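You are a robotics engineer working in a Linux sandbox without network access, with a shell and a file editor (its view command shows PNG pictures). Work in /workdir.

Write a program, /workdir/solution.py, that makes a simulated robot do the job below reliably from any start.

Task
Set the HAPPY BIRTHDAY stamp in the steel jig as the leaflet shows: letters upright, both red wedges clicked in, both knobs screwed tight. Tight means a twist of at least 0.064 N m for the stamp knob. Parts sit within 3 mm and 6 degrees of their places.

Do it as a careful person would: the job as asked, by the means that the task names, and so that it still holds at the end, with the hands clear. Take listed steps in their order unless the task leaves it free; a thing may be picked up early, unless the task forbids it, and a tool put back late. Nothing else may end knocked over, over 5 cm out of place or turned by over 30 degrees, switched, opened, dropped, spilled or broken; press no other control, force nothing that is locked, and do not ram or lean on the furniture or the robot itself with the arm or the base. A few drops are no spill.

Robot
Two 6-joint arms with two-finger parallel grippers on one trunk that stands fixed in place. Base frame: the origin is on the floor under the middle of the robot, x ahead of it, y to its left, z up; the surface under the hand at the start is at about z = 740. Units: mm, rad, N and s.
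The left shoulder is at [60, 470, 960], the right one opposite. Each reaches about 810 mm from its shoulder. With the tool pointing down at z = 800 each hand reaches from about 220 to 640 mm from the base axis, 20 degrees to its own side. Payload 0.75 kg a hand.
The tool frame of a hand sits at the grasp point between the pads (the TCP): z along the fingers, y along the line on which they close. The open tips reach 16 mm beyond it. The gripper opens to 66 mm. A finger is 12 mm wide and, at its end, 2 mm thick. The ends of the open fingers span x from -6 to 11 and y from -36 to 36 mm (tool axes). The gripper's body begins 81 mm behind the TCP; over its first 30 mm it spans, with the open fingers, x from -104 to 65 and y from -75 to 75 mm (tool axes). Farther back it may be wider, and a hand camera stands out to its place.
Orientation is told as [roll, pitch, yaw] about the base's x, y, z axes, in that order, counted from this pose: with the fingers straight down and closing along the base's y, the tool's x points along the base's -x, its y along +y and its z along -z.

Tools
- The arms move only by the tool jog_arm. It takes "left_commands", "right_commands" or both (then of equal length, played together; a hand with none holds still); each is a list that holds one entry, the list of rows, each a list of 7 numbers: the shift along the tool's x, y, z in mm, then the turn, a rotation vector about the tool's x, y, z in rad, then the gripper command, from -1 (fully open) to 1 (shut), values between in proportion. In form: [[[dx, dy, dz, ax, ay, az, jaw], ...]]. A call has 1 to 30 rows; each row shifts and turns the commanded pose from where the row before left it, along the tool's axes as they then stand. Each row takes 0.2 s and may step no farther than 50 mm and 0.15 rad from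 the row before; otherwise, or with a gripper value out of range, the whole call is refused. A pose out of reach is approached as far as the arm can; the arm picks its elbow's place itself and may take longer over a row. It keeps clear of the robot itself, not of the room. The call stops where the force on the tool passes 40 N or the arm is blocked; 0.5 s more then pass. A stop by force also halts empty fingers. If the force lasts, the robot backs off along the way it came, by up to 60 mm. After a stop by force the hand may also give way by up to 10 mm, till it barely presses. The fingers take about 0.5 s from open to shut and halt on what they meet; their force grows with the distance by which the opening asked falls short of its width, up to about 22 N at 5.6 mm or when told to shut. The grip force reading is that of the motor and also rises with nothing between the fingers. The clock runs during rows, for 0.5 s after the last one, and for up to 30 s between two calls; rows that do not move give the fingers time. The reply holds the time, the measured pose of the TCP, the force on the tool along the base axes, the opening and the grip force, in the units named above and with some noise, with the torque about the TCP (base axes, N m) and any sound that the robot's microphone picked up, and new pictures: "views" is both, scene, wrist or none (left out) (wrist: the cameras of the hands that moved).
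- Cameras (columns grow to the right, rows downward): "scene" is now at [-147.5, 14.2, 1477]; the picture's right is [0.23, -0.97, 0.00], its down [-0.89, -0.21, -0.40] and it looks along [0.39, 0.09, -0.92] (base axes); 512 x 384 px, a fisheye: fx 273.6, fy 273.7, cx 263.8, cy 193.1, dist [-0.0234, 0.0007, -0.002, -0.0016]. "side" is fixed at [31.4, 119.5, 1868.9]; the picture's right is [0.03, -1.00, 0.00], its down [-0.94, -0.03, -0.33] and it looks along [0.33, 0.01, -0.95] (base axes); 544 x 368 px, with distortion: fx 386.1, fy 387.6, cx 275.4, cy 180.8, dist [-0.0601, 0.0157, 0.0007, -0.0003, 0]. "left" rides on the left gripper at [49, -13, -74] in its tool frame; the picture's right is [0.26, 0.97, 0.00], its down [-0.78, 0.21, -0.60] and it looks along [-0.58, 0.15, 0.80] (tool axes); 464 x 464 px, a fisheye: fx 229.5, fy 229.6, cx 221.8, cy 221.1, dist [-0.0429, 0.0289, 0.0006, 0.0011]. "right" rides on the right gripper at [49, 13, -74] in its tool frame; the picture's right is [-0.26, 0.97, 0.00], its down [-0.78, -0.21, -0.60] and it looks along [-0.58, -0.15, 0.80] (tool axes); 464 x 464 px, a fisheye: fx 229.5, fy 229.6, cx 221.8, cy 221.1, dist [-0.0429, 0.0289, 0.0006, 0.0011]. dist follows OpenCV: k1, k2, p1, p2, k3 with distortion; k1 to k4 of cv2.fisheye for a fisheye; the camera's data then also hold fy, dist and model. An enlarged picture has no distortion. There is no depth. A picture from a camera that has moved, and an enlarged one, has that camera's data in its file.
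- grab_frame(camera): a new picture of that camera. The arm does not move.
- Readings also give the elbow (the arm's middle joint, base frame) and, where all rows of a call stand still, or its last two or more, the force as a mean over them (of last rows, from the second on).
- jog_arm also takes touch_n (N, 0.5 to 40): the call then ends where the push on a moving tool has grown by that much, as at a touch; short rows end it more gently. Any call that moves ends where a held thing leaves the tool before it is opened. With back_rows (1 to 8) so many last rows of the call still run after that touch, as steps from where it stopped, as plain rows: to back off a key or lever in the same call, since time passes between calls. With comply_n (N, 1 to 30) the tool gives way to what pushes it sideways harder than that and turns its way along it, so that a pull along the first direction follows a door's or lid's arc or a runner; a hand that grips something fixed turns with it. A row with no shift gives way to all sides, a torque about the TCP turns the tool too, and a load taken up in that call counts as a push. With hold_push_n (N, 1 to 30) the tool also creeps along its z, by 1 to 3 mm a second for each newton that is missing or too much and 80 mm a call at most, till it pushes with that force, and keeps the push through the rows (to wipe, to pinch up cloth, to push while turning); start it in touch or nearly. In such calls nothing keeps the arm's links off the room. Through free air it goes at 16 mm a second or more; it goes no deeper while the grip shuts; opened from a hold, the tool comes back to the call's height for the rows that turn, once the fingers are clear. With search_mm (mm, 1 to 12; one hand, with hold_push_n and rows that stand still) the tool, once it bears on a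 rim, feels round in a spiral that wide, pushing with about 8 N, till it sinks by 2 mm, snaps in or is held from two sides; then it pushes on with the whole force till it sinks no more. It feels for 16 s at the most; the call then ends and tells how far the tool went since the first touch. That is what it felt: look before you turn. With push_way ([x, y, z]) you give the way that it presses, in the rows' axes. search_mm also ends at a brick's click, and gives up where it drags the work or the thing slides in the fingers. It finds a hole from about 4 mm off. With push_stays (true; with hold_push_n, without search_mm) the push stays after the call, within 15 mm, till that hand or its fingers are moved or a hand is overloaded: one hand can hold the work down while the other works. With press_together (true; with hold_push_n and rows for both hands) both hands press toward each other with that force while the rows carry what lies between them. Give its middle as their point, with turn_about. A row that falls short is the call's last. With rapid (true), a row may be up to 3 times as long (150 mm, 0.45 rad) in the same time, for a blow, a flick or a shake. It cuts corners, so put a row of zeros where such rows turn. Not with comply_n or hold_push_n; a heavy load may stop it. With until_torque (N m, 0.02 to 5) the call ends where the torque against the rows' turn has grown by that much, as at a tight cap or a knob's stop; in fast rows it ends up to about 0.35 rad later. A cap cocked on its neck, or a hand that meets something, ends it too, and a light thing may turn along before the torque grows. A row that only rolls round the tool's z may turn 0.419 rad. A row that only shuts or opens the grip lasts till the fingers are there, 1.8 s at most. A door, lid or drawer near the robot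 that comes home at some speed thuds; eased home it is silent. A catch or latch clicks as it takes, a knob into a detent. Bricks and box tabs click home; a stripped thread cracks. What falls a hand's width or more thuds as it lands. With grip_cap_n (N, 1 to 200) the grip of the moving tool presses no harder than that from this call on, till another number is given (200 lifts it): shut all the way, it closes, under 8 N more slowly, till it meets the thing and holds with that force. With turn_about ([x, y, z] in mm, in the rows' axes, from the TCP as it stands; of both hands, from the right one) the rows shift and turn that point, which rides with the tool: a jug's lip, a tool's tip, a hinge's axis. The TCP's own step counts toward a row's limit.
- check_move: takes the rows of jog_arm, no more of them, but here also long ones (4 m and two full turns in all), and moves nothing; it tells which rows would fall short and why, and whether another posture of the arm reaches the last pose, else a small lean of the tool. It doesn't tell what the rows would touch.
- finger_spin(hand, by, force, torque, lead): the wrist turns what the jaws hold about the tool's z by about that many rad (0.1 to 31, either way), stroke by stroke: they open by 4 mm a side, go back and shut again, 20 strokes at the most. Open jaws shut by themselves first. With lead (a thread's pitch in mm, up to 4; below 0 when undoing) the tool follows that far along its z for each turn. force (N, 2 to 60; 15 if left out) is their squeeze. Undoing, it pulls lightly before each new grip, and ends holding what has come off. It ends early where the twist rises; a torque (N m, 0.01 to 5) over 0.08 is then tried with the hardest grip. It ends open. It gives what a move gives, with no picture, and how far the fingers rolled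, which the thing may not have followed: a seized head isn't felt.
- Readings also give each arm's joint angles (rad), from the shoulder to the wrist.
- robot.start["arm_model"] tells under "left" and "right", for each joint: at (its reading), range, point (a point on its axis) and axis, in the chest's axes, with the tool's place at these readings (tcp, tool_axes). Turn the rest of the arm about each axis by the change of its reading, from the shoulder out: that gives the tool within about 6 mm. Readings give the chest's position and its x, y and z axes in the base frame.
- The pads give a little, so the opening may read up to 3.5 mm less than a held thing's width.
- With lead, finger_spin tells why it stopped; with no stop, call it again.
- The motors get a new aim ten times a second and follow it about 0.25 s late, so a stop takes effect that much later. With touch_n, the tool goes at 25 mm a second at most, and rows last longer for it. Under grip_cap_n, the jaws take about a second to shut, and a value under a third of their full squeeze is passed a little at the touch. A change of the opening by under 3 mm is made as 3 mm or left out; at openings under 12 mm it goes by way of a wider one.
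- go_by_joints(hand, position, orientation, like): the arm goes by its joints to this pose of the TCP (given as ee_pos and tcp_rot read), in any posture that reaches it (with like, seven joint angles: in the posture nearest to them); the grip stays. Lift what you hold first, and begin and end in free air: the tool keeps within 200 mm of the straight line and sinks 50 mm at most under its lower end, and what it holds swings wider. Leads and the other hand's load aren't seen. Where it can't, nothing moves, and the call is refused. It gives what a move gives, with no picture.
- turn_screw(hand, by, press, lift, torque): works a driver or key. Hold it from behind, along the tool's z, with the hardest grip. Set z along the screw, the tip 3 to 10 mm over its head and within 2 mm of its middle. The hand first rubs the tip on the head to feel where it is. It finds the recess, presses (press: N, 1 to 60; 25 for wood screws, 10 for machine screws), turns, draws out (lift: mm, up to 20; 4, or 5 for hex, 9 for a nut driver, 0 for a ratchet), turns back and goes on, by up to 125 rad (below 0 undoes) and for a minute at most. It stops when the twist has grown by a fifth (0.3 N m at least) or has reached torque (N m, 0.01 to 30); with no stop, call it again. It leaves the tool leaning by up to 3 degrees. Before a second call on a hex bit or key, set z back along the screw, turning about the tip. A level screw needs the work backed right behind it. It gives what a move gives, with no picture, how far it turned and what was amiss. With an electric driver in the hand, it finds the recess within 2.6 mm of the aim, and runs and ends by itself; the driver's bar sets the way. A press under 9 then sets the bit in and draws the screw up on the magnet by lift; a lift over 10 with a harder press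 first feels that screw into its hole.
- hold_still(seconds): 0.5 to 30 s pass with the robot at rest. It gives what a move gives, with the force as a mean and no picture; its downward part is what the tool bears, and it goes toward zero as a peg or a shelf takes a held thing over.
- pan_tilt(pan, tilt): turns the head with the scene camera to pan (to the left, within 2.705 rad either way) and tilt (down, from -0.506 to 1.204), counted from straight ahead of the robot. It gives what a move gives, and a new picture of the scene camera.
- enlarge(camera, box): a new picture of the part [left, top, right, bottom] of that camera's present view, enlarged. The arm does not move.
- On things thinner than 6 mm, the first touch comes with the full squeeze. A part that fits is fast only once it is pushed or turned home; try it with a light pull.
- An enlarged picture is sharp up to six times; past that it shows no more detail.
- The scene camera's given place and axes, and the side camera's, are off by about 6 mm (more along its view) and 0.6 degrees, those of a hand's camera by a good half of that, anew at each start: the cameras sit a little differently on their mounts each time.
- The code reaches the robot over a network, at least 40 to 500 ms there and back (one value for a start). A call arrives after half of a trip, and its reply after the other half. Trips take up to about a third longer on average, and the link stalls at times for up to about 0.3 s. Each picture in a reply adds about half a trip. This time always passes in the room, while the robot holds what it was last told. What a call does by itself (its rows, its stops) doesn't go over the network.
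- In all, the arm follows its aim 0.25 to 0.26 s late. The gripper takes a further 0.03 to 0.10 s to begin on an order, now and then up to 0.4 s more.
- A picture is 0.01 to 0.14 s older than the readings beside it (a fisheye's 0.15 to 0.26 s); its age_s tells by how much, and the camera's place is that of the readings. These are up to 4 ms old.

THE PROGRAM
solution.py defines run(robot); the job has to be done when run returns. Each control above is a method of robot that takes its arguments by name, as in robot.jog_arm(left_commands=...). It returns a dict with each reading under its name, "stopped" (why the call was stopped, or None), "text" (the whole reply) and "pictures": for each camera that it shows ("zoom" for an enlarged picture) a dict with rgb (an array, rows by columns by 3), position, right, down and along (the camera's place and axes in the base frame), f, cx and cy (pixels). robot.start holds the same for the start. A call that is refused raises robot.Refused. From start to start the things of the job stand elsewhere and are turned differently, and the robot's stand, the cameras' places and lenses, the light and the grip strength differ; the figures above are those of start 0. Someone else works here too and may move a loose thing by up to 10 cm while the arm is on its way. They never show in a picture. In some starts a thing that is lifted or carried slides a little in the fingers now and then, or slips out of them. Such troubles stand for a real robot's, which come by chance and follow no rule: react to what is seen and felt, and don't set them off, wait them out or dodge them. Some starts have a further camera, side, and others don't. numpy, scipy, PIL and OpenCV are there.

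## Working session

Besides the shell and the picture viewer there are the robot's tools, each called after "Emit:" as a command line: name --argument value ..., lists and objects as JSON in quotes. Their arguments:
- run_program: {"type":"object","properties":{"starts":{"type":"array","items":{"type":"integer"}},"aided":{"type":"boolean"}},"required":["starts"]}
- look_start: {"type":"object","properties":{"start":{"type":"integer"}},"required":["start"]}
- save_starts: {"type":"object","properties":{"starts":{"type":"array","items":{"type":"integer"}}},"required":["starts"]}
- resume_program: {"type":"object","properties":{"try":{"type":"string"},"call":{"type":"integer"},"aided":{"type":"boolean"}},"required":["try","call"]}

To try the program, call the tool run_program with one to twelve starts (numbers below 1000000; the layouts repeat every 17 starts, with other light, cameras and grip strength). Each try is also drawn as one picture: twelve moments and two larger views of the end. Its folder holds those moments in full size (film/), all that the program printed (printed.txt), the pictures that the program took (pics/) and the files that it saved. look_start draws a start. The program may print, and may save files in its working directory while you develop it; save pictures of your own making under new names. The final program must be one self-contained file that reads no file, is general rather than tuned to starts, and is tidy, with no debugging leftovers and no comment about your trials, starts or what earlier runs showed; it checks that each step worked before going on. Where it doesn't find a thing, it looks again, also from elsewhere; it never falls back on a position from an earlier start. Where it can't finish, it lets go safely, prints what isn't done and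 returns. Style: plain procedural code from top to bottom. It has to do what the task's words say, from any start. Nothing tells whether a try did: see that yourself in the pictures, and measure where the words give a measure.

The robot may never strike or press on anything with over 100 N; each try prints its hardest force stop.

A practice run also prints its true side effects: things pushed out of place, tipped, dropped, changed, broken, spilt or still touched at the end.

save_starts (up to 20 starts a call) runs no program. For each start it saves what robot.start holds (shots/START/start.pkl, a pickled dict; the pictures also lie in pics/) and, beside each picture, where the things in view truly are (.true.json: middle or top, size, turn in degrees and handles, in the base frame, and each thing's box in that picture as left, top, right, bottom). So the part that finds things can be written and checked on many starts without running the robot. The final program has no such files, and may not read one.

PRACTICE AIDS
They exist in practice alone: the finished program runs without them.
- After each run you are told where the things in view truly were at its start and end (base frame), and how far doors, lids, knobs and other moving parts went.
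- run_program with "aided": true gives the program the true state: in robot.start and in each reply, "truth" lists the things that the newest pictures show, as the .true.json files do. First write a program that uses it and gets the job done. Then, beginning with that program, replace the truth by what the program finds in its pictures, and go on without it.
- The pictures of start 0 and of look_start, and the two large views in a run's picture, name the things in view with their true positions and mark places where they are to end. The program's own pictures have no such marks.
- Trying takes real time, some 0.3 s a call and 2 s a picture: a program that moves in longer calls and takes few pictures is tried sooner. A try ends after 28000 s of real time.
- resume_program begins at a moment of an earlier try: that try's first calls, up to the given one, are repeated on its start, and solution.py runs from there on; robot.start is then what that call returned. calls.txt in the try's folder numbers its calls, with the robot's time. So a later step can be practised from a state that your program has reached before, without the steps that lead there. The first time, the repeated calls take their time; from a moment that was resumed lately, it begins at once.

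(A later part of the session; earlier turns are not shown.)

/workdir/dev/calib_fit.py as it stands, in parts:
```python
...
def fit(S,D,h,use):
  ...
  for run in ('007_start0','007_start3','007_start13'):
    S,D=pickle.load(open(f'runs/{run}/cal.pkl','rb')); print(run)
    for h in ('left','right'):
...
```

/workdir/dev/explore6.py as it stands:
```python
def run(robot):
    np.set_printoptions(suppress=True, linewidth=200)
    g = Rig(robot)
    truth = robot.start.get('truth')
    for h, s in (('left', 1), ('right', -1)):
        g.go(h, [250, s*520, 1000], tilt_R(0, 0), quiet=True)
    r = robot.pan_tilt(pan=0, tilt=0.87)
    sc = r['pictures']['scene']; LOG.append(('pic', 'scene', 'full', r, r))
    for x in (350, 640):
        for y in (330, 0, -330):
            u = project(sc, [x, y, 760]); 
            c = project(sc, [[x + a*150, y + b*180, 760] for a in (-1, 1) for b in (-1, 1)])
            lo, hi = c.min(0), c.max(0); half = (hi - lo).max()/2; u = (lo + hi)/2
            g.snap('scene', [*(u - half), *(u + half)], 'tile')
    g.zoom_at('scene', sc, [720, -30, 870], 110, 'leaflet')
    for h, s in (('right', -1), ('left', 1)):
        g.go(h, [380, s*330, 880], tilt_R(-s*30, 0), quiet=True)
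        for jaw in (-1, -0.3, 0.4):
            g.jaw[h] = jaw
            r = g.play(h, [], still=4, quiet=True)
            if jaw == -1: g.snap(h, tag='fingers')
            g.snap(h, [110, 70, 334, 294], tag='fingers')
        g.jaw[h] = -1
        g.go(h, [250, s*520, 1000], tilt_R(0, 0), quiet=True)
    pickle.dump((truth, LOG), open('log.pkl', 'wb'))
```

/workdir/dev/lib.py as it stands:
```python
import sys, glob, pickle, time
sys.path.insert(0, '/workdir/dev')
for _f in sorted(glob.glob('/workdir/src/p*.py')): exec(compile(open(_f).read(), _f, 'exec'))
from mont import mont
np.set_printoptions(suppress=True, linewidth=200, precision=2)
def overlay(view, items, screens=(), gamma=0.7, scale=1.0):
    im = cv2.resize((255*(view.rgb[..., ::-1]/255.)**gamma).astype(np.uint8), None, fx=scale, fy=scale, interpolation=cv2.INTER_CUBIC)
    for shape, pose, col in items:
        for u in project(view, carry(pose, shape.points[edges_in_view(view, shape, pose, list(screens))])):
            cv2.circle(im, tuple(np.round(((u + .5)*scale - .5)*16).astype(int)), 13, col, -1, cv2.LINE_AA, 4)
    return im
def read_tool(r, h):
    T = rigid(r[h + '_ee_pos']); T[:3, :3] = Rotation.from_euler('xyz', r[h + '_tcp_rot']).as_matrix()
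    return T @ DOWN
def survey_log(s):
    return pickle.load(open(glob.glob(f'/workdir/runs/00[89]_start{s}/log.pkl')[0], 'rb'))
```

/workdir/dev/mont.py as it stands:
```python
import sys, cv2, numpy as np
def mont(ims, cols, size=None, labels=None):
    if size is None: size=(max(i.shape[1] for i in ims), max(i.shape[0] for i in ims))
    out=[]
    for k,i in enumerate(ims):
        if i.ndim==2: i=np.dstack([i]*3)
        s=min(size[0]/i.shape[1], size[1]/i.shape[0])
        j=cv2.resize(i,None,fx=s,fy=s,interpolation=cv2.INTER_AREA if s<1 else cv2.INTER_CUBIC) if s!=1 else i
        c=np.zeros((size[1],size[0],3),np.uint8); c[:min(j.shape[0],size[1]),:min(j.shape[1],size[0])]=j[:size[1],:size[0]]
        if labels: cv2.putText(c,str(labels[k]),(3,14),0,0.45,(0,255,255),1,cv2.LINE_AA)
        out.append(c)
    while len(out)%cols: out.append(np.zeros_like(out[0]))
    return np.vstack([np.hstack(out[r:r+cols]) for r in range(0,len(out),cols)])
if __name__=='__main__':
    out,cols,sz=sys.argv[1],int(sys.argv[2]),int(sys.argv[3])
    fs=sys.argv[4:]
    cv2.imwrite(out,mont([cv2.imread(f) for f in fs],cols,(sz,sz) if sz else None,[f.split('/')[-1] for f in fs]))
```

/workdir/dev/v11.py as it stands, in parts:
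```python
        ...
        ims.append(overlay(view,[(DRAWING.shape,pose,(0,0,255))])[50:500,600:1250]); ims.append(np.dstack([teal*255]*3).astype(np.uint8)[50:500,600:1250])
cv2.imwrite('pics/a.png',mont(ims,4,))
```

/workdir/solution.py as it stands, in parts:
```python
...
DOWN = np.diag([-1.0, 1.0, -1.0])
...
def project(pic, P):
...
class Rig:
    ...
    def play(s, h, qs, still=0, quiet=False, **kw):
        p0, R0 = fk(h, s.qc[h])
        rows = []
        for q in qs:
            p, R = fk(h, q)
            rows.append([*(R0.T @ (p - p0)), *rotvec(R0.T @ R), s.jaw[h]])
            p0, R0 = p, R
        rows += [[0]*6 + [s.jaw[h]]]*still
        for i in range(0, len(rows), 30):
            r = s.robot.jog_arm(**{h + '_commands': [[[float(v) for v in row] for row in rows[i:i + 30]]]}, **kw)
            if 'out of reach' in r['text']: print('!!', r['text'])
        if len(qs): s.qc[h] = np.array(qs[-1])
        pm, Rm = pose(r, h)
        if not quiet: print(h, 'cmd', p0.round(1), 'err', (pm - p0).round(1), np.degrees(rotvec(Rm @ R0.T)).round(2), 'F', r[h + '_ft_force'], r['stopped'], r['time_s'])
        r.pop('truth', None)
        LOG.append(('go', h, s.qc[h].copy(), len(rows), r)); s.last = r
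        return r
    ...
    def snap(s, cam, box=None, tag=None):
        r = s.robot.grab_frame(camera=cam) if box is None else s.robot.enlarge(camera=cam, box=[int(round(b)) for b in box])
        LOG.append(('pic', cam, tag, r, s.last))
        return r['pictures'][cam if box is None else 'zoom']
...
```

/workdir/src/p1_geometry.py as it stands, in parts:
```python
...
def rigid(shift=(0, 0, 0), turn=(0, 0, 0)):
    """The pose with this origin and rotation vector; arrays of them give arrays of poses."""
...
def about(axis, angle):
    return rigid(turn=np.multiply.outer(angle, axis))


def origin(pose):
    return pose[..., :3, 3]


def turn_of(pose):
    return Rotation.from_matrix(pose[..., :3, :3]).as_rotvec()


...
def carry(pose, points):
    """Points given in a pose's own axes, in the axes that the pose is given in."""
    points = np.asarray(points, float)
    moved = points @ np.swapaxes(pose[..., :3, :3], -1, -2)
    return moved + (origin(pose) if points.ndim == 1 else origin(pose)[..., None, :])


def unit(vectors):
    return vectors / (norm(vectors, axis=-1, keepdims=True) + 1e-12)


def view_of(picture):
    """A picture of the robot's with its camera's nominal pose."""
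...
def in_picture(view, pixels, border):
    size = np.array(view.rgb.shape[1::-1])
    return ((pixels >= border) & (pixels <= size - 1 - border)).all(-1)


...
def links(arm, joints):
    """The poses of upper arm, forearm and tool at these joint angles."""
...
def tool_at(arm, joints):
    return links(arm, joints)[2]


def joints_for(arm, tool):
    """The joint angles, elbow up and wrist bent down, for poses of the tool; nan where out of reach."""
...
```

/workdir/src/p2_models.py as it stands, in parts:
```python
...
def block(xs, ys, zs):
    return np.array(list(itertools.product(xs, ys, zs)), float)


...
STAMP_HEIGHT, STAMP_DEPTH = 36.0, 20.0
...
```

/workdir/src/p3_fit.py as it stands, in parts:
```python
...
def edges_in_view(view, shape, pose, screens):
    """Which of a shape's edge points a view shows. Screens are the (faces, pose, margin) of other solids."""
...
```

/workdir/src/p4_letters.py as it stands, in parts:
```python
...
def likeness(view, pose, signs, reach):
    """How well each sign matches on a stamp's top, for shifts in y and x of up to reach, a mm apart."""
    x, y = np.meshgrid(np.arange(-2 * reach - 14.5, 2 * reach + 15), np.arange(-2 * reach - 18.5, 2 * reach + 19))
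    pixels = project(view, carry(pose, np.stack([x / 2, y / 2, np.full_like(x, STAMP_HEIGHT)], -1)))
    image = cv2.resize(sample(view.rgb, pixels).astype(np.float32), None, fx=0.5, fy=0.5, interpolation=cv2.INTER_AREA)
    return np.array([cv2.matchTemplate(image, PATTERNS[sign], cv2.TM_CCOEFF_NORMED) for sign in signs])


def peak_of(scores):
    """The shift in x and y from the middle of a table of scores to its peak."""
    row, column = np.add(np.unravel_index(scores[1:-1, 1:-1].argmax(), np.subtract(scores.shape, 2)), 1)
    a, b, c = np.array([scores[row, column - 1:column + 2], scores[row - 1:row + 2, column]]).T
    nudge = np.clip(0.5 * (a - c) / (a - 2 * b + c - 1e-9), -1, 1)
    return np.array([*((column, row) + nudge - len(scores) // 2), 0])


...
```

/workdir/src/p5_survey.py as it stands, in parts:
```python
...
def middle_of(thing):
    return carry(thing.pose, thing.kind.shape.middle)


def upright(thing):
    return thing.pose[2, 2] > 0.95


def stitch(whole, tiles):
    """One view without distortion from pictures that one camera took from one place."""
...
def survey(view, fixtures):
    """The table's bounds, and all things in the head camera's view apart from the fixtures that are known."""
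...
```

```bash
cd /workdir && cat > src/p6_arms.py <<'E'


# ---------------------------------------------------------------- moving an arm

class Trouble(Exception):
    """A step has not worked."""


JOINT_LOW = np.array([-2.0, -1.5, 0.55, -2.85, 0.27, -2.85])
JOINT_HIGH = np.array([2.0, 1.12, 2.9, 2.85, 2.05, 2.85])
SAG = np.array([0, -8, 0, 2, -2, 0]) * 1e-3
LEAST_STEP = np.array([1, 1, 1.5, 3, 3, 3]) * 1e-3
WIDE_OPEN = 66.0


def read_tool(reply, name):
    return rigid(reply[name + '_ee_pos'], Rotation.from_euler('xyz', reply[name + '_tcp_rot']).as_rotvec()) @ DOWN


def arm_of(start, name):
    """An arm's state. Joints and tool are the true ones, as far as offsets and mount are calibrated."""
    lens = view_of(start['pictures'][name])
    mount = inv(read_tool(start, name)) @ lens.pose
    arm = Record(name=name, side=SIDES[name], shoulder=np.array([60.0, 470 * SIDES[name], 960]), lens=lens,
                 nominal_mount=mount, mount=mount, offsets=np.zeros(6), lean=np.zeros(6), opening=WIDE_OPEN,
                 width=WIDE_OPEN, load=None, hold=None, parked=False)
    locate(arm, read_tool(start, name))
    return arm


def locate(arm, read):
    arm.read = read
    arm.joints = joints_for(arm, read) + arm.offsets
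    arm.tool = tool_at(arm, arm.joints)
    if arm.load:
        arm.load.pose = arm.tool @ arm.hold


def note(cell, reply):
    for arm in cell.arms:
        arm.width = reply[arm.name + '_width']
        locate(arm, read_tool(reply, arm.name))
    return reply


def jog(cell, arm, steps, **options):
    """Play rows of six numbers with the arm's present opening."""
    rows = [[*map(float, step), 1 - 2 * float(arm.opening) / WIDE_OPEN] for step in steps]
    arm.parked = False
    for first in range(0, len(rows), 30):
        reply = note(cell, cell.robot.jog_arm(**{arm.name + '_commands': [rows[first:first + 30]]}, **options))
        if reply['stopped'] and not options:
            raise Trouble(f"the {arm.name} arm was stopped: {reply['stopped']}")
    return reply


def play_at(joints):
    """How far each joint's aim has to go back before friction lets the joint follow."""
    return (np.array([3.5, 30, 10, 5, 7, 5]) + np.multiply.outer(joints[..., 1], [0, 13, 0, 0, 0, 0])) * 1e-3


def follow(cell, arm, path, **options):
    """Move along a path of joint angles, with each aim leading its joint by what friction takes."""
    path = np.vstack([arm.joints, path])
    if not np.isfinite(path).all() or (np.abs(np.diff(path, axis=0)) > 1).any():
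        raise Trouble(f'a move is out of the {arm.name} arm\'s reach')
    leans = [arm.lean]
    for step in np.diff(path, axis=0):
        leans.append(np.clip(leans[-1] + step / LEAST_STEP, -0.5, 0.5))
    aims = tool_at(arm, path - arm.offsets + SAG + leans * play_at(path))
    steps = []
    for change in inv(aims[:-1]) @ aims[1:]:
        count = int(max(norm(origin(change)) / 49, norm(turn_of(change)) / 0.149)) + 1
        turn = turn_of(change) / count
        steps += [[*carry(rigid(turn=-k * turn), origin(change) / count), *turn] for k in range(count)]
    arm.lean = leans[-1]
    return jog(cell, arm, steps + [np.zeros(6)] * 2, **options)


def line(start, end, stride):
    """Poses along a straight way, at most a stride apart; a degree of turn counts as three mm."""
    shift, turn = origin(end) - origin(start), turn_of(end @ inv(start))
    shares = np.linspace(0, 1, 2 + int(max(norm(shift), 3 * norm(turn) / DEG) / stride))[1:, None]
    return rigid(origin(start) + shares * shift, shares * turn) @ rigid(-origin(start)) @ start


def glide(cell, arm, *tools, stride=8.0, **options):
    ways = [line(start, end, stride) for start, end in zip((arm.tool, *tools), tools)]
    return follow(cell, arm, joints_for(arm, np.vstack(ways)), **options)


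def miss(arm, tool, point=FINGERTIP):
    return carry(tool, point) - carry(arm.tool, point)


def settle(cell, arm, tool, tolerance, point=FINGERTIP):
    """Glide to a pose and correct until a point of the tool is within the tolerance of its place."""
    for _ in range(7):
        glide(cell, arm, tool)
        if norm(miss(arm, tool, point) / tolerance) < 1:
            return True
    return False


def set_jaws(cell, arm, opening):
    arm.opening = opening
    jog(cell, arm, np.zeros((4, 6)))


def raised(pose, height):
    return rigid(np.multiply.outer(height, Z)) @ pose
E
cat > src/p7_clearance.py <<'E'


# ---------------------------------------------------------------- keeping clear of things

def hand_balls(arm, opening):
    """Balls (x, y, z, radius) that cover a hand, in the tool's axes."""
    balls = [(57, -13 * arm.side, -84, 19), (35, 0, -102, 19), (-82, 0, -122, 31), (-45, 0, -112, 25),
             (0, 0, -135, 48), (0, 0, -175, 42), (0, 0, -205, 48)] + [(0, y, -97, 24) for y in range(-60, 61, 20)]
    for s in (-1, 1):
        for share in (0.02, 0.1, 0.2, 0.32, 0.46, 0.62, 0.8, 1):
            (left, right), (inner, outer), z = (tip + share * np.subtract(root, tip) for tip, root in FINGER)
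            radius, y = (outer - inner) / 2, s * (opening + inner + outer) / 2
            balls += [(x, y, z, radius) for x in np.linspace(left + 0.6 * radius, right - 0.6 * radius, 4)]
        balls += [(x, s * (opening / 2 + 12), z, 13) for x in (-9, 16) for z in (-34, -50, -66)]
    return np.array(balls)


def load_balls(kind, hold):
    points = kind.shape.points[::len(kind.shape.points) // 80]
    return np.c_[carry(hold, points), np.zeros(len(points))]


def boxes_of(things):
    return [(thing.pose @ place, half, rounding) for thing in things for place, half, rounding in thing.kind.boxes]


def obstacles(cell, but=None):
    """Boxes (pose, half sizes, rounding) for table, walls, the robot's deck, the next table and the things."""
    (_, right), (back, left) = cell.bounds
    room = [((0, -2000, 0), (2000, 2000, TABLE)), ((0, -2000, 0), (2000, right, 2000)),
            ((back, -2000, 0), (2000, 2000, 2000)), ((-500, -700, 0), (182, 700, 835)), ((0, left, 0), (2000, 2000, 860))]
    return ([(rigid(np.add(low, high) / 2), np.subtract(high, low) / 2, 0.0) for low, high in room]
            + boxes_of([thing for thing in cell.things if thing is not but]))


def clearance(poses, balls, boxes):
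    """For each pose, the gap between balls that ride on it and the nearest box, up to 60 mm."""
    centres = carry(poses, balls[:, :3])
    middle = centres.mean(1)
    extent = (norm(balls[:, :3] - balls[:, :3].mean(0), axis=1) + balls[:, 3]).max()
    gaps = np.full(len(poses), 60.0)
    for pose, half, rounding in boxes:
        back = inv(pose)
        near = norm(np.maximum(np.abs(carry(back, middle)) - half, 0), axis=1) - extent < gaps
        if near.any():
            beyond = np.abs(carry(back, centres[near])) - half + rounding
            distance = norm(np.maximum(beyond, 0), axis=2) + np.minimum(beyond.max(2), 0) - rounding
            gaps[near] = np.minimum(gaps[near], (distance - balls[:, 3]).min(1))
    return gaps


FOREARM_BALLS = np.array([(0, 0, z, 45) for z in range(0, 300, 50)], float)


def arm_clearance(arm, joints, opening, boxes, load=np.zeros((0, 4))):
    _, forearm, tool = links(arm, joints)
    return np.minimum(clearance(tool, np.vstack([hand_balls(arm, opening), load]), boxes),
                      clearance(forearm, FOREARM_BALLS, boxes))


def strain(joints):
    """A cost that grows as a joint nears the end of its range, and is infinite beyond it."""
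    slack = np.nan_to_num(np.minimum(joints - JOINT_LOW, JOINT_HIGH - joints), nan=-1).min(-1)
    return np.where(slack > 0, np.exp(-slack / 0.12), np.inf)


def sweep(arm, start, end):
    """Joint angles evenly on the way from one set to another, a row apart."""
    tools = tool_at(arm, np.linspace(start, end, 11))
    changes = inv(tools[:-1]) @ tools[1:]
    rows = 10 * max(norm(origin(changes), axis=1).max() / 36, norm(turn_of(changes), axis=1).max() / 0.135)
    return np.linspace(start, end, 2 + int(max(rows, np.abs(end - start).max() / 0.25)))[1:]


def parking(arm):
    return joints_for(arm, rigid((250, 480 * arm.side, 1000)) @ DOWN)


def travel(cell, arm, tool):
    """Go to a pose through free air, in an arc as high as it takes. The other arm is parked first."""
    goal, start = joints_for(arm, tool), arm.joints
    if not np.isfinite(goal).all():
        raise Trouble(f'a place is out of the {arm.name} arm\'s reach')
    if np.abs(goal - parking(arm)).max() > 0.01:
        park(cell, *[other for other in cell.arms if other is not arm])
    boxes = obstacles(cell, arm.load)
    load = load_balls(arm.load.kind, arm.hold) if arm.load else np.zeros((0, 4))
    opening = max(arm.opening, arm.width)
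    ends = arm_clearance(arm, np.array([start, goal]), opening, boxes, load)
    best = (-np.inf, None)
    for middle, lift in itertools.product(([], [parking(arm)]), (0.05, 0.12, 0.22, 0.35)):
        up = np.array([0, -lift, 0, 0, 0, 0])
        stops = [start, start + up, *middle, goal + up, goal]
        legs = [sweep(arm, *leg) for leg in zip(stops, stops[1:])]
        gaps = [arm_clearance(arm, leg, opening, boxes, load).min() for leg in legs]
        room = min(gaps[0] - min(ends[0] - 25, 0), *gaps[1:-1], gaps[-1] - min(ends[1] - 25, 0))
        best = max(best, (room, legs), key=lambda route: route[0])
        if room > 22:
            break
    if best[0] < 8:
        raise Trouble(f'the {arm.name} arm has no free way')
    follow(cell, arm, np.vstack(best[1]))


def park(cell, *arms):
    for arm in arms:
        if not arm.parked:
            travel(cell, arm, tool_at(arm, parking(arm)))
            arm.parked = True
E
cat > src/p8_calibration.py <<'E'


# ---------------------------------------------------------------- taking pictures

def enlarged(cell, camera, view, points):
    """An enlarged picture of the part of a camera's whole view that holds these points."""
    pixels, size = project(view, points), np.array(view.rgb.shape[1::-1])
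    low, high = np.clip(pixels.min(0), 0, size - 40), np.clip(pixels.max(0), 40, size)
    box = [int(value) for value in (*low, *np.maximum(high, low + 40))]
    return view_of(cell.robot.enlarge(camera=camera, box=box)['pictures']['zoom'])


def head_view(cell):
    """A sharp view of the whole table, with the arms out of the way."""
    park(cell, *cell.arms)
    whole = view_of(cell.robot.grab_frame(camera='scene')['pictures']['scene'])
    tiles = [enlarged(cell, 'scene', whole, block((x - 155, x + 155), (y - 180, y + 180), (TABLE,)))
             for x in (350, 640) for y in (300, -40, -380)]
    view = stitch(whole, tiles)
    view.pose = cell.head_error @ view.pose
    return view


def hand_view(cell, arm, points):
    """An enlarged view of these points by a hand's camera, with the camera's true pose."""
    arm.lens.pose = arm.tool @ arm.mount
    nominal = arm.read @ arm.nominal_mount
    view = enlarged(cell, arm.name, arm.lens, points)
    locate(arm, rigid(origin(view.pose) - origin(nominal)) @ arm.read)
    view.pose = arm.lens.pose @ inv(nominal) @ view.pose
    return view


def around(centre, reach):
    return centre + reach * np.vstack([np.eye(3), -np.eye(3)])


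# ---------------------------------------------------------------- calibration

def finger_outline(opening):
    """A model of the open fingers' outline as the hand's camera sees it."""
    (tip_xs, root_xs), (tip_ys, root_ys), (tip_z, root_z) = FINGER
    points, ways = [], []
    for s in (-1, 1):
        inner, outer, inner_root, outer_root = s * (opening / 2 + np.array([*tip_ys, *root_ys]))
        back = np.array([tip_xs[0], inner, tip_z])
        for a, b, count in ((back, (tip_xs[1], inner, tip_z), 12), (back, (root_xs[0], inner_root, root_z), 20),
                            (np.array([tip_xs[1], outer, tip_z]), (17.1, outer_root, root_z), 20)):
            points += list(np.linspace(a, b, count + 2)[1:-1])
            ways += [unit(b - a)] * count
    facing = np.tile(unit(X - Z), (len(points), 1))
    return Record(faces=[], points=np.array(points), ways=np.array(ways), first=facing, second=facing,
                  sharp=np.ones(len(points), bool), middle=np.array([48.0, 0, -74]))


def see_fingers(cell, arm):
    """Points of the open fingers in the tool's axes, and the directions in which the hand's camera sees them."""
    outline = finger_outline(arm.width)
    view = hand_view(cell, arm, carry(arm.tool, block((-22, 24), (-58, 58), (-15, 25))))
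    tool, share, _ = fit([view], outline, arm.tool, (2.5, 1.5, 4, 0.5, 0.5, 0.5), arm.tool)
    points = outline.points[::8] if share > 0.5 else outline.points[:0]
    return points, unit(carry(inv(arm.tool @ arm.mount) @ tool, points))


def calibration_tour(cell, arm, marks, count):
    """Joint angles as unlike as can be, well clear of everything, from which the hand sees several marks."""
    random = np.random.default_rng(1).uniform
    places = random((260, -40, 845), (620, 520, 930), (3000, 3)) * (1, arm.side, 1)
    spin, lean, roll = random((0, 0, 0), (360, 50, 360), (3000, 3)).T * DEG
    joints = joints_for(arm, rigid(places) @ about(Z, spin) @ about(Y, lean) @ about(Z, roll) @ DOWN)
    joints = joints[strain(joints) < 0.5]
    cameras = tool_at(arm, joints) @ arm.mount
    sights = marks - origin(cameras)[:, None]
    ahead = (unit(sights) * cameras[:, None, :3, 2]).sum(2)
    shown = ((norm(sights, axis=2) < 330) & (ahead > 0.68) & (unit(sights)[..., 2] < -0.5)).sum(1)
    free = arm_clearance(arm, joints, WIDE_OPEN, obstacles(cell)) > 55
    joints = joints[free & (shown >= min(4, np.sort(shown * free)[-8 * count]))]
    scaled, chosen = joints / joints.std(0), [0]
    while len(chosen) < count:
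        chosen.append(norm(scaled[:, None] - scaled[chosen], axis=2).min(1).argmax())
    tour = [arm.joints]
    while chosen:
        tour.append(joints[chosen.pop(np.abs(joints[chosen] - tour[-1]).max(1).argmin())])
    return tour[1:]


def sightings(view, stamps, reach):
    """Which of the stamps' tops a view shows, and in which directions of the camera's own axes."""
    numbers, ways = [], []
    for number, stamp in enumerate(stamps):
        top = carry(stamp.pose, STAMP_HEIGHT * Z)
        sight = top - origin(view.pose)
        if in_picture(view, project(view, top), 15) and norm(sight) < 1.6 * view.focal[0] and unit(sight)[2] < -0.4:
            scores = likeness(view, stamp.pose, [stamp.sign], reach)[0]
            if scores[1:-1, 1:-1].max() > 0.72:
                numbers.append(number)
                ways.append(unit(carry(inv(view.pose) @ stamp.pose, peak_of(scores) + STAMP_HEIGHT * Z)))
    return np.array(numbers, int), np.reshape(ways, (-1, 3))


def adjust(cell, head, shots, fingers, stamps, reach):
    """Find the head camera's pose, the joint offsets, the cameras' mounts and the stamps' places that best agree.

    Returns the smaller of the two arms' counts of sightings that agree with the result.
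    """
    nominal = inv(cell.head_error) @ head.pose
    tops = np.array([carry(stamp.pose, STAMP_HEIGHT * Z) for stamp in stamps])
    from_head, from_hands = sightings(head, stamps, 4), []
    for arm, taken in zip(cell.arms, shots):
        rows = []
        for shot, (view, joints) in enumerate(taken):
            view.pose = tool_at(arm, joints + arm.offsets) @ arm.mount
            rows += [(shot, number, *way) for number, way in zip(*sightings(view, stamps, reach))]
        rows = np.reshape(rows, (-1, 5))
        from_hands.append((np.array([joints for _, joints in taken]), *rows[:, :2].T.astype(int), rows[:, 2:]))
    spreads = np.array([[7, 7, 7, 0.012, 0.012, 0.012]] + [[0.015] * 3 + [0.05] * 3, [2, 2, 4, 0.008, 0.008, 0.008]] * 2)

    def unpack(x):
        values = x[:30].reshape(5, 6) * spreads
        mounts = [arm.nominal_mount @ rigid(*values[2 + 2 * k].reshape(2, 3)) for k, arm in enumerate(cell.arms)]
        shifts = np.c_[x[30:].reshape(-1, 2), np.zeros(len(stamps))]
        return nominal @ rigid(*values[0].reshape(2, 3)), values[1::2], mounts, shifts

    def errors(x):
        camera, offsets, mounts, shifts = unpack(x)
        parts = [(unit(carry(inv(camera), (tops + shifts)[from_head[0]])) - from_head[1]) / 0.0005]
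        for arm, offset, mount, (joints, shot, number, ways) in zip(cell.arms, offsets, mounts, from_hands):
            back = inv(tool_at(arm, joints + offset) @ mount)[shot]
            parts.append((unit(carry(back, (tops + shifts)[number, None])[:, 0]) - ways) / 0.002)
        return parts + [(unit(carry(inv(mount), points)) - ways) / 0.001 for mount, (points, ways) in zip(mounts, fingers)]

    x = np.zeros(30 + 2 * len(stamps))
    for scale in (30, 8, 3, 1.5):
        for _ in range(2):
            weights = [1 / np.hypot(1, norm(part, axis=1, keepdims=True) / scale) for part in errors(x)]
            x = least_squares(lambda y: np.r_[np.vstack([w * e for w, e in zip(weights, errors(y))]).ravel(),
                                              y[:30], y[30:] / 30], x, max_nfev=3).x
    head.pose, offsets, mounts, shifts = unpack(x)
    cell.head_error = head.pose @ inv(nominal)
    for arm, arm.offsets, arm.mount in zip(cell.arms, offsets, mounts):
        locate(arm, arm.read)
    for stamp, shift in zip(stamps, shifts):
        stamp.pose = rigid(shift) @ stamp.pose
    return min((norm(part, axis=1) < 3).sum() for part in errors(x)[1:3])


def calibrate(cell, head):
    """Let both hands look at the stamps from many sides, and work out where cameras and tools truly are."""
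    stamps = [thing for thing in cell.things if thing.sign and upright(thing)]
    if len(stamps) < 8:
        raise Trouble('too few stamps can be read to calibrate by')
    marks = np.array([carry(stamp.pose, STAMP_HEIGHT * Z) for stamp in stamps])
    shots, fingers = [], []
    for arm in cell.arms:
        fingers.append(see_fingers(cell, arm))
        shots.append([])
        for joints in calibration_tour(cell, arm, marks, 12):
            travel(cell, arm, tool_at(arm, joints))
            view = view_of(cell.robot.grab_frame(camera=arm.name)['pictures'][arm.name])
            shots[-1].append((view, joints_for(arm, view.pose @ inv(arm.nominal_mount))))
    for reach in (50, 12, 4):
        agreeing = adjust(cell, head, shots, fingers, stamps, reach)
    if agreeing < 25:
        raise Trouble('the calibration does not agree with the pictures')
E
cat >> src/p2_models.py <<'E'

# A finger at its tip and at its root: its span in x, its span in y outward from the opening, and its z.
FINGER = ((-0.94, 8.55), (-13.7, 21.5)), ((-0.09, 2.8), (3.45, 15.2)), (16.43, -20.0)
FINGERTIP = np.array([3.8, 0, 15.0])
E
python3 - <<'E'
s=open('/workdir/dev/lib.py').read()
a=s.index('def read_tool'); b=s.index('def survey_log')
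open('/workdir/dev/lib.py','w').write(s[:a]+s[b:])
E
cat > src/pz_main.py <<'E'


# ---------------------------------------------------------------- the job

def run(robot):
    arms = [arm_of(robot.start, name) for name in SIDES]
    cell = Record(robot=robot, arms=arms, things=[], head_error=np.eye(4), bounds=((200, -640), (900, 700)))
    note(cell, robot.pan_tilt(pan=0.0, tilt=0.87))
    head = head_view(cell)
    cell.bounds, cell.things = survey(head, [])
    calibrate(cell, head)
    cell.bounds, cell.things = survey(head_view(cell), [])
E
cat > dev/hook.py <<'E'


# ======== development hook
import pickle, time, traceback, copy
np.set_printoptions(suppress=True, linewidth=220, precision=2)
DEV = Record(calls=0, t=0.0, moves=[], cell=None, truth=None, n=0, t0=time.time())
class _Spy:
    def __init__(s, robot): s.r = robot; s.start = robot.start; s.Refused = robot.Refused
    def __getattr__(s, name):
        f = getattr(s.r, name)
        def g(**kw):
            DEV.calls += 1
            r = f(**kw)
            DEV.t = r.get('time_s', DEV.t)
            if r.get('truth'): DEV.truth = r['truth']
            odd = [l for l in r['text'].split('\n') if not l.startswith(('time_s', 'left_', 'right_', 'chest', 'head pan', 'left joints', 'right joints'))]
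            if name not in ('enlarge', 'grab_frame', 'pan_tilt') and (odd or r['stopped']): say('REPLY', name, {k: v for k, v in kw.items() if 'commands' not in k}, r['stopped'], odd)
            return r
        return g
def say(*a): print(f'[{DEV.calls} {DEV.t:.0f}s]', *a, flush=True)
def _wrap(name, after=None, before=None):
    f = globals().get(name)
    if f is None: return
    def g(*a, **k):
        b = before(*a, **k) if before else None
        r = f(*a, **k)
        if after: after(r, b, *a, **k)
        return r
    globals()[name] = g
def _keep(name, x):
    pickle.dump(x, open(name, 'wb'))
def _state(cell):
    return {k: v for k, v in vars(cell).items() if k != 'robot'}
def _adjust_before(cell, head, shots, fingers, stamps, reach):
    if reach == 50: _keep('cal.pkl', (_state(cell), head, shots, fingers, stamps, DEV.truth0))
_wrap('adjust', lambda r, b, cell, *a: say('adjust', a[-1], r, *[(arm.offsets / DEG, origin(inv(arm.nominal_mount) @ arm.mount), turn_of(inv(arm.nominal_mount) @ arm.mount) / DEG) for arm in cell.arms]) if a[-1] == 4 else None, _adjust_before)
_wrap('follow', lambda r, b, cell, arm, path, **k: DEV.moves.append((arm.name, DEV.calls, *b, path[-1].copy(), arm.joints.copy(), arm.lean.copy(), len(path), bool(k), bool(arm.load))), lambda cell, arm, path, **k: (arm.joints.copy(), arm.lean.copy()))
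def _surveyed(r, b, view, *a):
    things = r[1]
    say('survey', {k: sum(t.kind.name == k for t in things) for k in ('leaflet', 'jig', 'frame', 'wedge', 'knob')}, ''.join(sorted((t.sign or '?') + ('' if upright(t) else '_') for t in things if t.kind.name == 'stamp')), r[0])
    if DEV.truth:
        c = np.array([middle_of(t)[:2] for t in things])
        e = np.array([c[norm(c - t['centre'][:2], axis=1).argmin()] - t['centre'][:2] for t in DEV.truth if 'centre' in t])
        say('  vs truth', np.median(e, 0), np.sort(norm(e, axis=1))[-4:])
    _draw(view, [(t.kind.shape, t.pose) for t in things], [], 'survey')
_wrap('survey', _surveyed)
def _draw(view, items, screens, tag):
    im = (255 * (view.rgb[..., ::-1] / 255.) ** 0.75).astype(np.uint8).copy()
    for k, (shape, pose) in enumerate(items):
        for u in project(view, carry(pose, shape.points[edges_in_view(view, shape, pose, list(screens))])):
            cv2.circle(im, tuple(np.round(u * 16).astype(int)), 18, (0, 255, 255), -1, cv2.LINE_AA, 4)
    DEV.n += 1
    cv2.imwrite(f'v{DEV.calls:04d}_{DEV.n:03d}_{tag}.jpg', im, [cv2.IMWRITE_JPEG_QUALITY, 88])
_wrap('head_view', before=lambda cell: setattr(DEV, 'cell', cell))
_wrap('see_fingers', lambda r, b, cell, arm: say('fingers', arm.name, len(r[0])))
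exec(open('/workdir/dev/hook2.py').read())
_run = run
def run(robot):
    DEV.truth0 = robot.start.get('truth')
    try:
        _run(_Spy(robot))
    except Exception:
        traceback.print_exc(file=__import__('sys').stdout)
    finally:
        say('end; real %.0f s' % (time.time() - DEV.t0))
        _keep('moves.pkl', DEV.moves)
        if DEV.cell: _keep('cell.pkl', _state(DEV.cell))
E
echo "" > dev/hook2.py
cat > dev/build.sh <<'E'
#!/bin/bash
cd /workdir
python3 - <<'P'
import glob
s=''.join(open(f).read() for f in sorted(glob.glob('src/p*.py')))
h=open('dev/hook.py').read().replace("exec(open('/workdir/dev/hook2.py').read())",open('dev/hook2.py').read())
open('solution.py','w').write(s+h)
compile(s+h,'solution.py','exec')
P
E
chmod +x dev/build.sh; dev/build.sh; python3 - <<'E'
exec(open('/workdir/dev/lib.py').read())
S=pickle.load(open('shots/0/start.pkl','rb'))
for n in SIDES:
    a=arm_of(S,n); print(a.joints,S[n+'_joint angles'],origin(a.tool),origin(a.mount),np.abs(a.tool-a.read).max(), parking(a), hand_balls(a,30).shape)
E
```

```text
[ 0.47  0.08  1.8  -0.    1.3   0.47] [-0.475, 0.077, 0.0, 1.801, 0.0, 1.299, -0.475] [381.4 635.1 963.8] [ 48.23 -13.29 -73.54] 2.2737367544323206e-13 [ 0.05 -0.55  2.28  0.    1.41  0.05] (90, 4)
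[ 0.5  -0.02  1.63 -0.    1.54  0.5 ] [0.503, -0.023, 0.0, 1.63, 0.0, 1.543, 0.499] [ 367.6 -301.4 1050.4] [ 48.89  12.83 -73.72] 1.7053025658242404e-13 [-0.05 -0.55  2.28  0.    1.41 -0.05] (90, 4)
```

Emit:
run_program --starts '[0]' --aided true

```text
start 0: the program ran to its end; ended at 141 s after 71 calls; force stops 0; side effects: none; picture: runs/011_start0/film.png
truly, at the start (base frame, mm): stamp frame middle [587.0, -183.0, 754.0], turned -84.0 degrees; flower stamp middle [552.0, 87.0, 758.0], turned 15.0 degrees; letter h stamp middle [320.0, -451.0, 758.0], turned -106.0 degrees; letter a stamp middle [310.0, -364.0, 758.0], turned -36.0 degrees; letter p stamp middle [341.0, -79.0, 758.0], turned -2.0 degrees; letter p stamp middle [457.0, 260.0, 758.0], turned -176.0 degrees; letter y stamp middle [511.0, 238.0, 758.0], turned -146.0 degrees; flower stamp middle [476.0, -264.0, 758.0], turned 123.0 degrees; letter b stamp middle [419.0, -237.0, 758.0], turned 132.0 degrees; letter i stamp middle [612.0, 127.0, 758.0], turned 81.0 degrees; letter r stamp middle [651.0, 182.0, 758.0], turned -177.0 degrees; letter t stamp middle [404.0, 212.0, 758.0], turned 139.0 degrees; letter h stamp middle [390.0, 154.0, 758.0], turned -175.0 degrees; letter d stamp middle [642.0, 353.0, 758.0], turned 180.0 degrees; letter a stamp middle [535.0, -1.0, 758.0], turned -170.0 degrees; letter y stamp middle [608.0, 50.0, 758.0], turned 114.0 degrees
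truly, at the end (base frame, mm): stamp frame middle [587.0, -183.0, 754.0], turned -84.0 degrees; flower stamp middle [552.0, 87.0, 758.0], turned 15.0 degrees; letter h stamp middle [320.0, -451.0, 758.0], turned -106.0 degrees; letter a stamp middle [310.0, -364.0, 758.0], turned -36.0 degrees; letter p stamp middle [341.0, -79.0, 758.0], turned -2.0 degrees; letter p stamp middle [457.0, 260.0, 758.0], turned -176.0 degrees; letter y stamp middle [511.0, 238.0, 758.0], turned -146.0 degrees; flower stamp middle [476.0, -264.0, 758.0], turned 123.0 degrees; letter b stamp middle [419.0, -237.0, 758.0], turned 132.0 degrees; letter i stamp middle [612.0, 127.0, 758.0], turned 81.0 degrees; letter r stamp middle [651.0, 182.0, 758.0], turned -177.0 degrees; letter t stamp middle [404.0, 212.0, 758.0], turned 139.0 degrees; letter h stamp middle [390.0, 154.0, 758.0], turned -175.0 degrees; letter d stamp middle [642.0, 353.0, 758.0], turned 180.0 degrees; letter a stamp middle [535.0, -1.0, 758.0], turned -170.0 degrees; letter y stamp middle [608.0, 50.0, 758.0], turned 114.0 degrees
[10 7s] survey {'leaflet': 1, 'jig': 1, 'frame': 1, 'wedge': 2, 'knob': 2} **AABDEHHIKLPPRTYY (array([ 226., -654.]), array([930., 566.]))
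[10 7s]   vs truth [ 5.48 -8.83] [10.9  11.09 11.09 11.21]
[11 7s] fingers left 13
[36 66s] fingers right 13
[62 125s] adjust 4 45 (array([-0.58,  0.25, -0.44,  0.79, -0.67,  1.26]), array([-2.1 , -1.26, -2.39]), array([-0.  , -0.26, -0.73])) (array([-0.83, -0.27,  0.43,  1.3 , -0.23,  0.58]), array([ 3.9 , -1.19,  1.24]), array([-0.47, -0.1 , -0.18]))
[71 139s] survey {'leaflet': 1, 'jig': 1, 'frame': 1, 'wedge': 2, 'knob': 2} **AABDEHHIKLPPRTYY (array([ 222., -646.]), array([930., 578.]))
[71 139s]   vs truth [ 2.73 -1.86] [4.3  4.35 4.94 5.59]
[71 139s] end; real 74 s
```

```bash
cd /workdir && cat > dev/t_cal.py <<'E'
exec(open('dev/lib.py').read())
src=open('src/p8_calibration.py').read().replace("    return min((norm(part","    global DBG; DBG=(errors(x),from_hands,x)\n    return min((norm(part")
exec(src)
for run in sys.argv[1:]:
    st,head,shots,fingers,stamps,truth=pickle.load(open(f'runs/{run}/cal.pkl','rb')); cell=Record(**st)
    for reach in (50,12,4):
        t0=time.time(); n=adjust(cell,head,shots,fingers,stamps,reach); E,H,x=DBG
        c=np.array([origin(t.pose)[:2] for t in stamps])
        e=np.array([c[norm(c-t['centre'][:2],axis=1).argmin()]-t['centre'][:2] for t in truth if 'frame' not in t['name']])
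        print(run,reach,'%.1fs'%(time.time()-t0),n,[(len(p),np.median(norm(p,axis=1)).round(2),(norm(p,axis=1)>3).sum()) for p in E],np.median(e,0),e.std(0))
    print(x[:30].reshape(5,6))
    for k in (0,1): print(np.bincount(H[k][1]),np.array([np.median(norm(E[1+k][H[k][1]==i],axis=1)) if (H[k][1]==i).any() else 0 for i in range(len(shots[k]))]))
ims=[]
for v,j in shots[0][:4]+shots[1][:4]:
    im=v.rgb[...,::-1].copy()
    for t in stamps: cv2.circle(im,tuple(project(v,carry(t.pose,36*Z)).round().astype(int)),3,(0,255,255),1)
    ims.append(im)
cv2.imwrite('pics/a.png',mont(ims,4))
E
python3 dev/t_cal.py 011_start0 | sed 's/np.float64//g; s/np.int64//g'
```

```text
011_start0 50 2.0s 48 [(18, (0.37), (0)), (59, (0.64), (0)), (48, (0.78), (0)), (13, (0.16), (0)), (13, (0.25), (0))] [ 3.08 -1.69] [1.92 0.86]
011_start0 12 0.8s 46 [(18, (0.37), (0)), (65, (0.63), (2)), (46, (0.8), (0)), (13, (0.13), (0)), (13, (0.27), (0))] [ 3.18 -1.73] [1.88 0.86]
011_start0 4 0.7s 45 [(18, (0.39), (0)), (63, (0.62), (2)), (45, (0.83), (0)), (13, (0.13), (0)), (13, (0.26), (0))] [ 3.18 -1.72] [1.85 0.86]
[[-1.04 -0.1  -0.55 -0.28  0.06  0.49]
 [-0.67  0.29 -0.52  0.28 -0.23  0.44]
 [-1.05 -0.63 -0.6  -0.01 -0.56 -1.58]
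 [-0.96 -0.32  0.5   0.45 -0.08  0.2 ]
 [ 1.95 -0.6   0.31 -1.02 -0.23 -0.38]]
[5 5 8 8 7 6 3 5 3 3 6 4] [0.32 0.57 1.16 0.88 0.72 0.68 0.3  0.33 0.59 0.62 0.48 0.71]
[3 2 5 3 4 5 4 3 4 3 4 5] [0.22 0.79 0.29 1.86 0.91 1.9  0.74 0.83 0.8  0.63 0.71 1.29]
```

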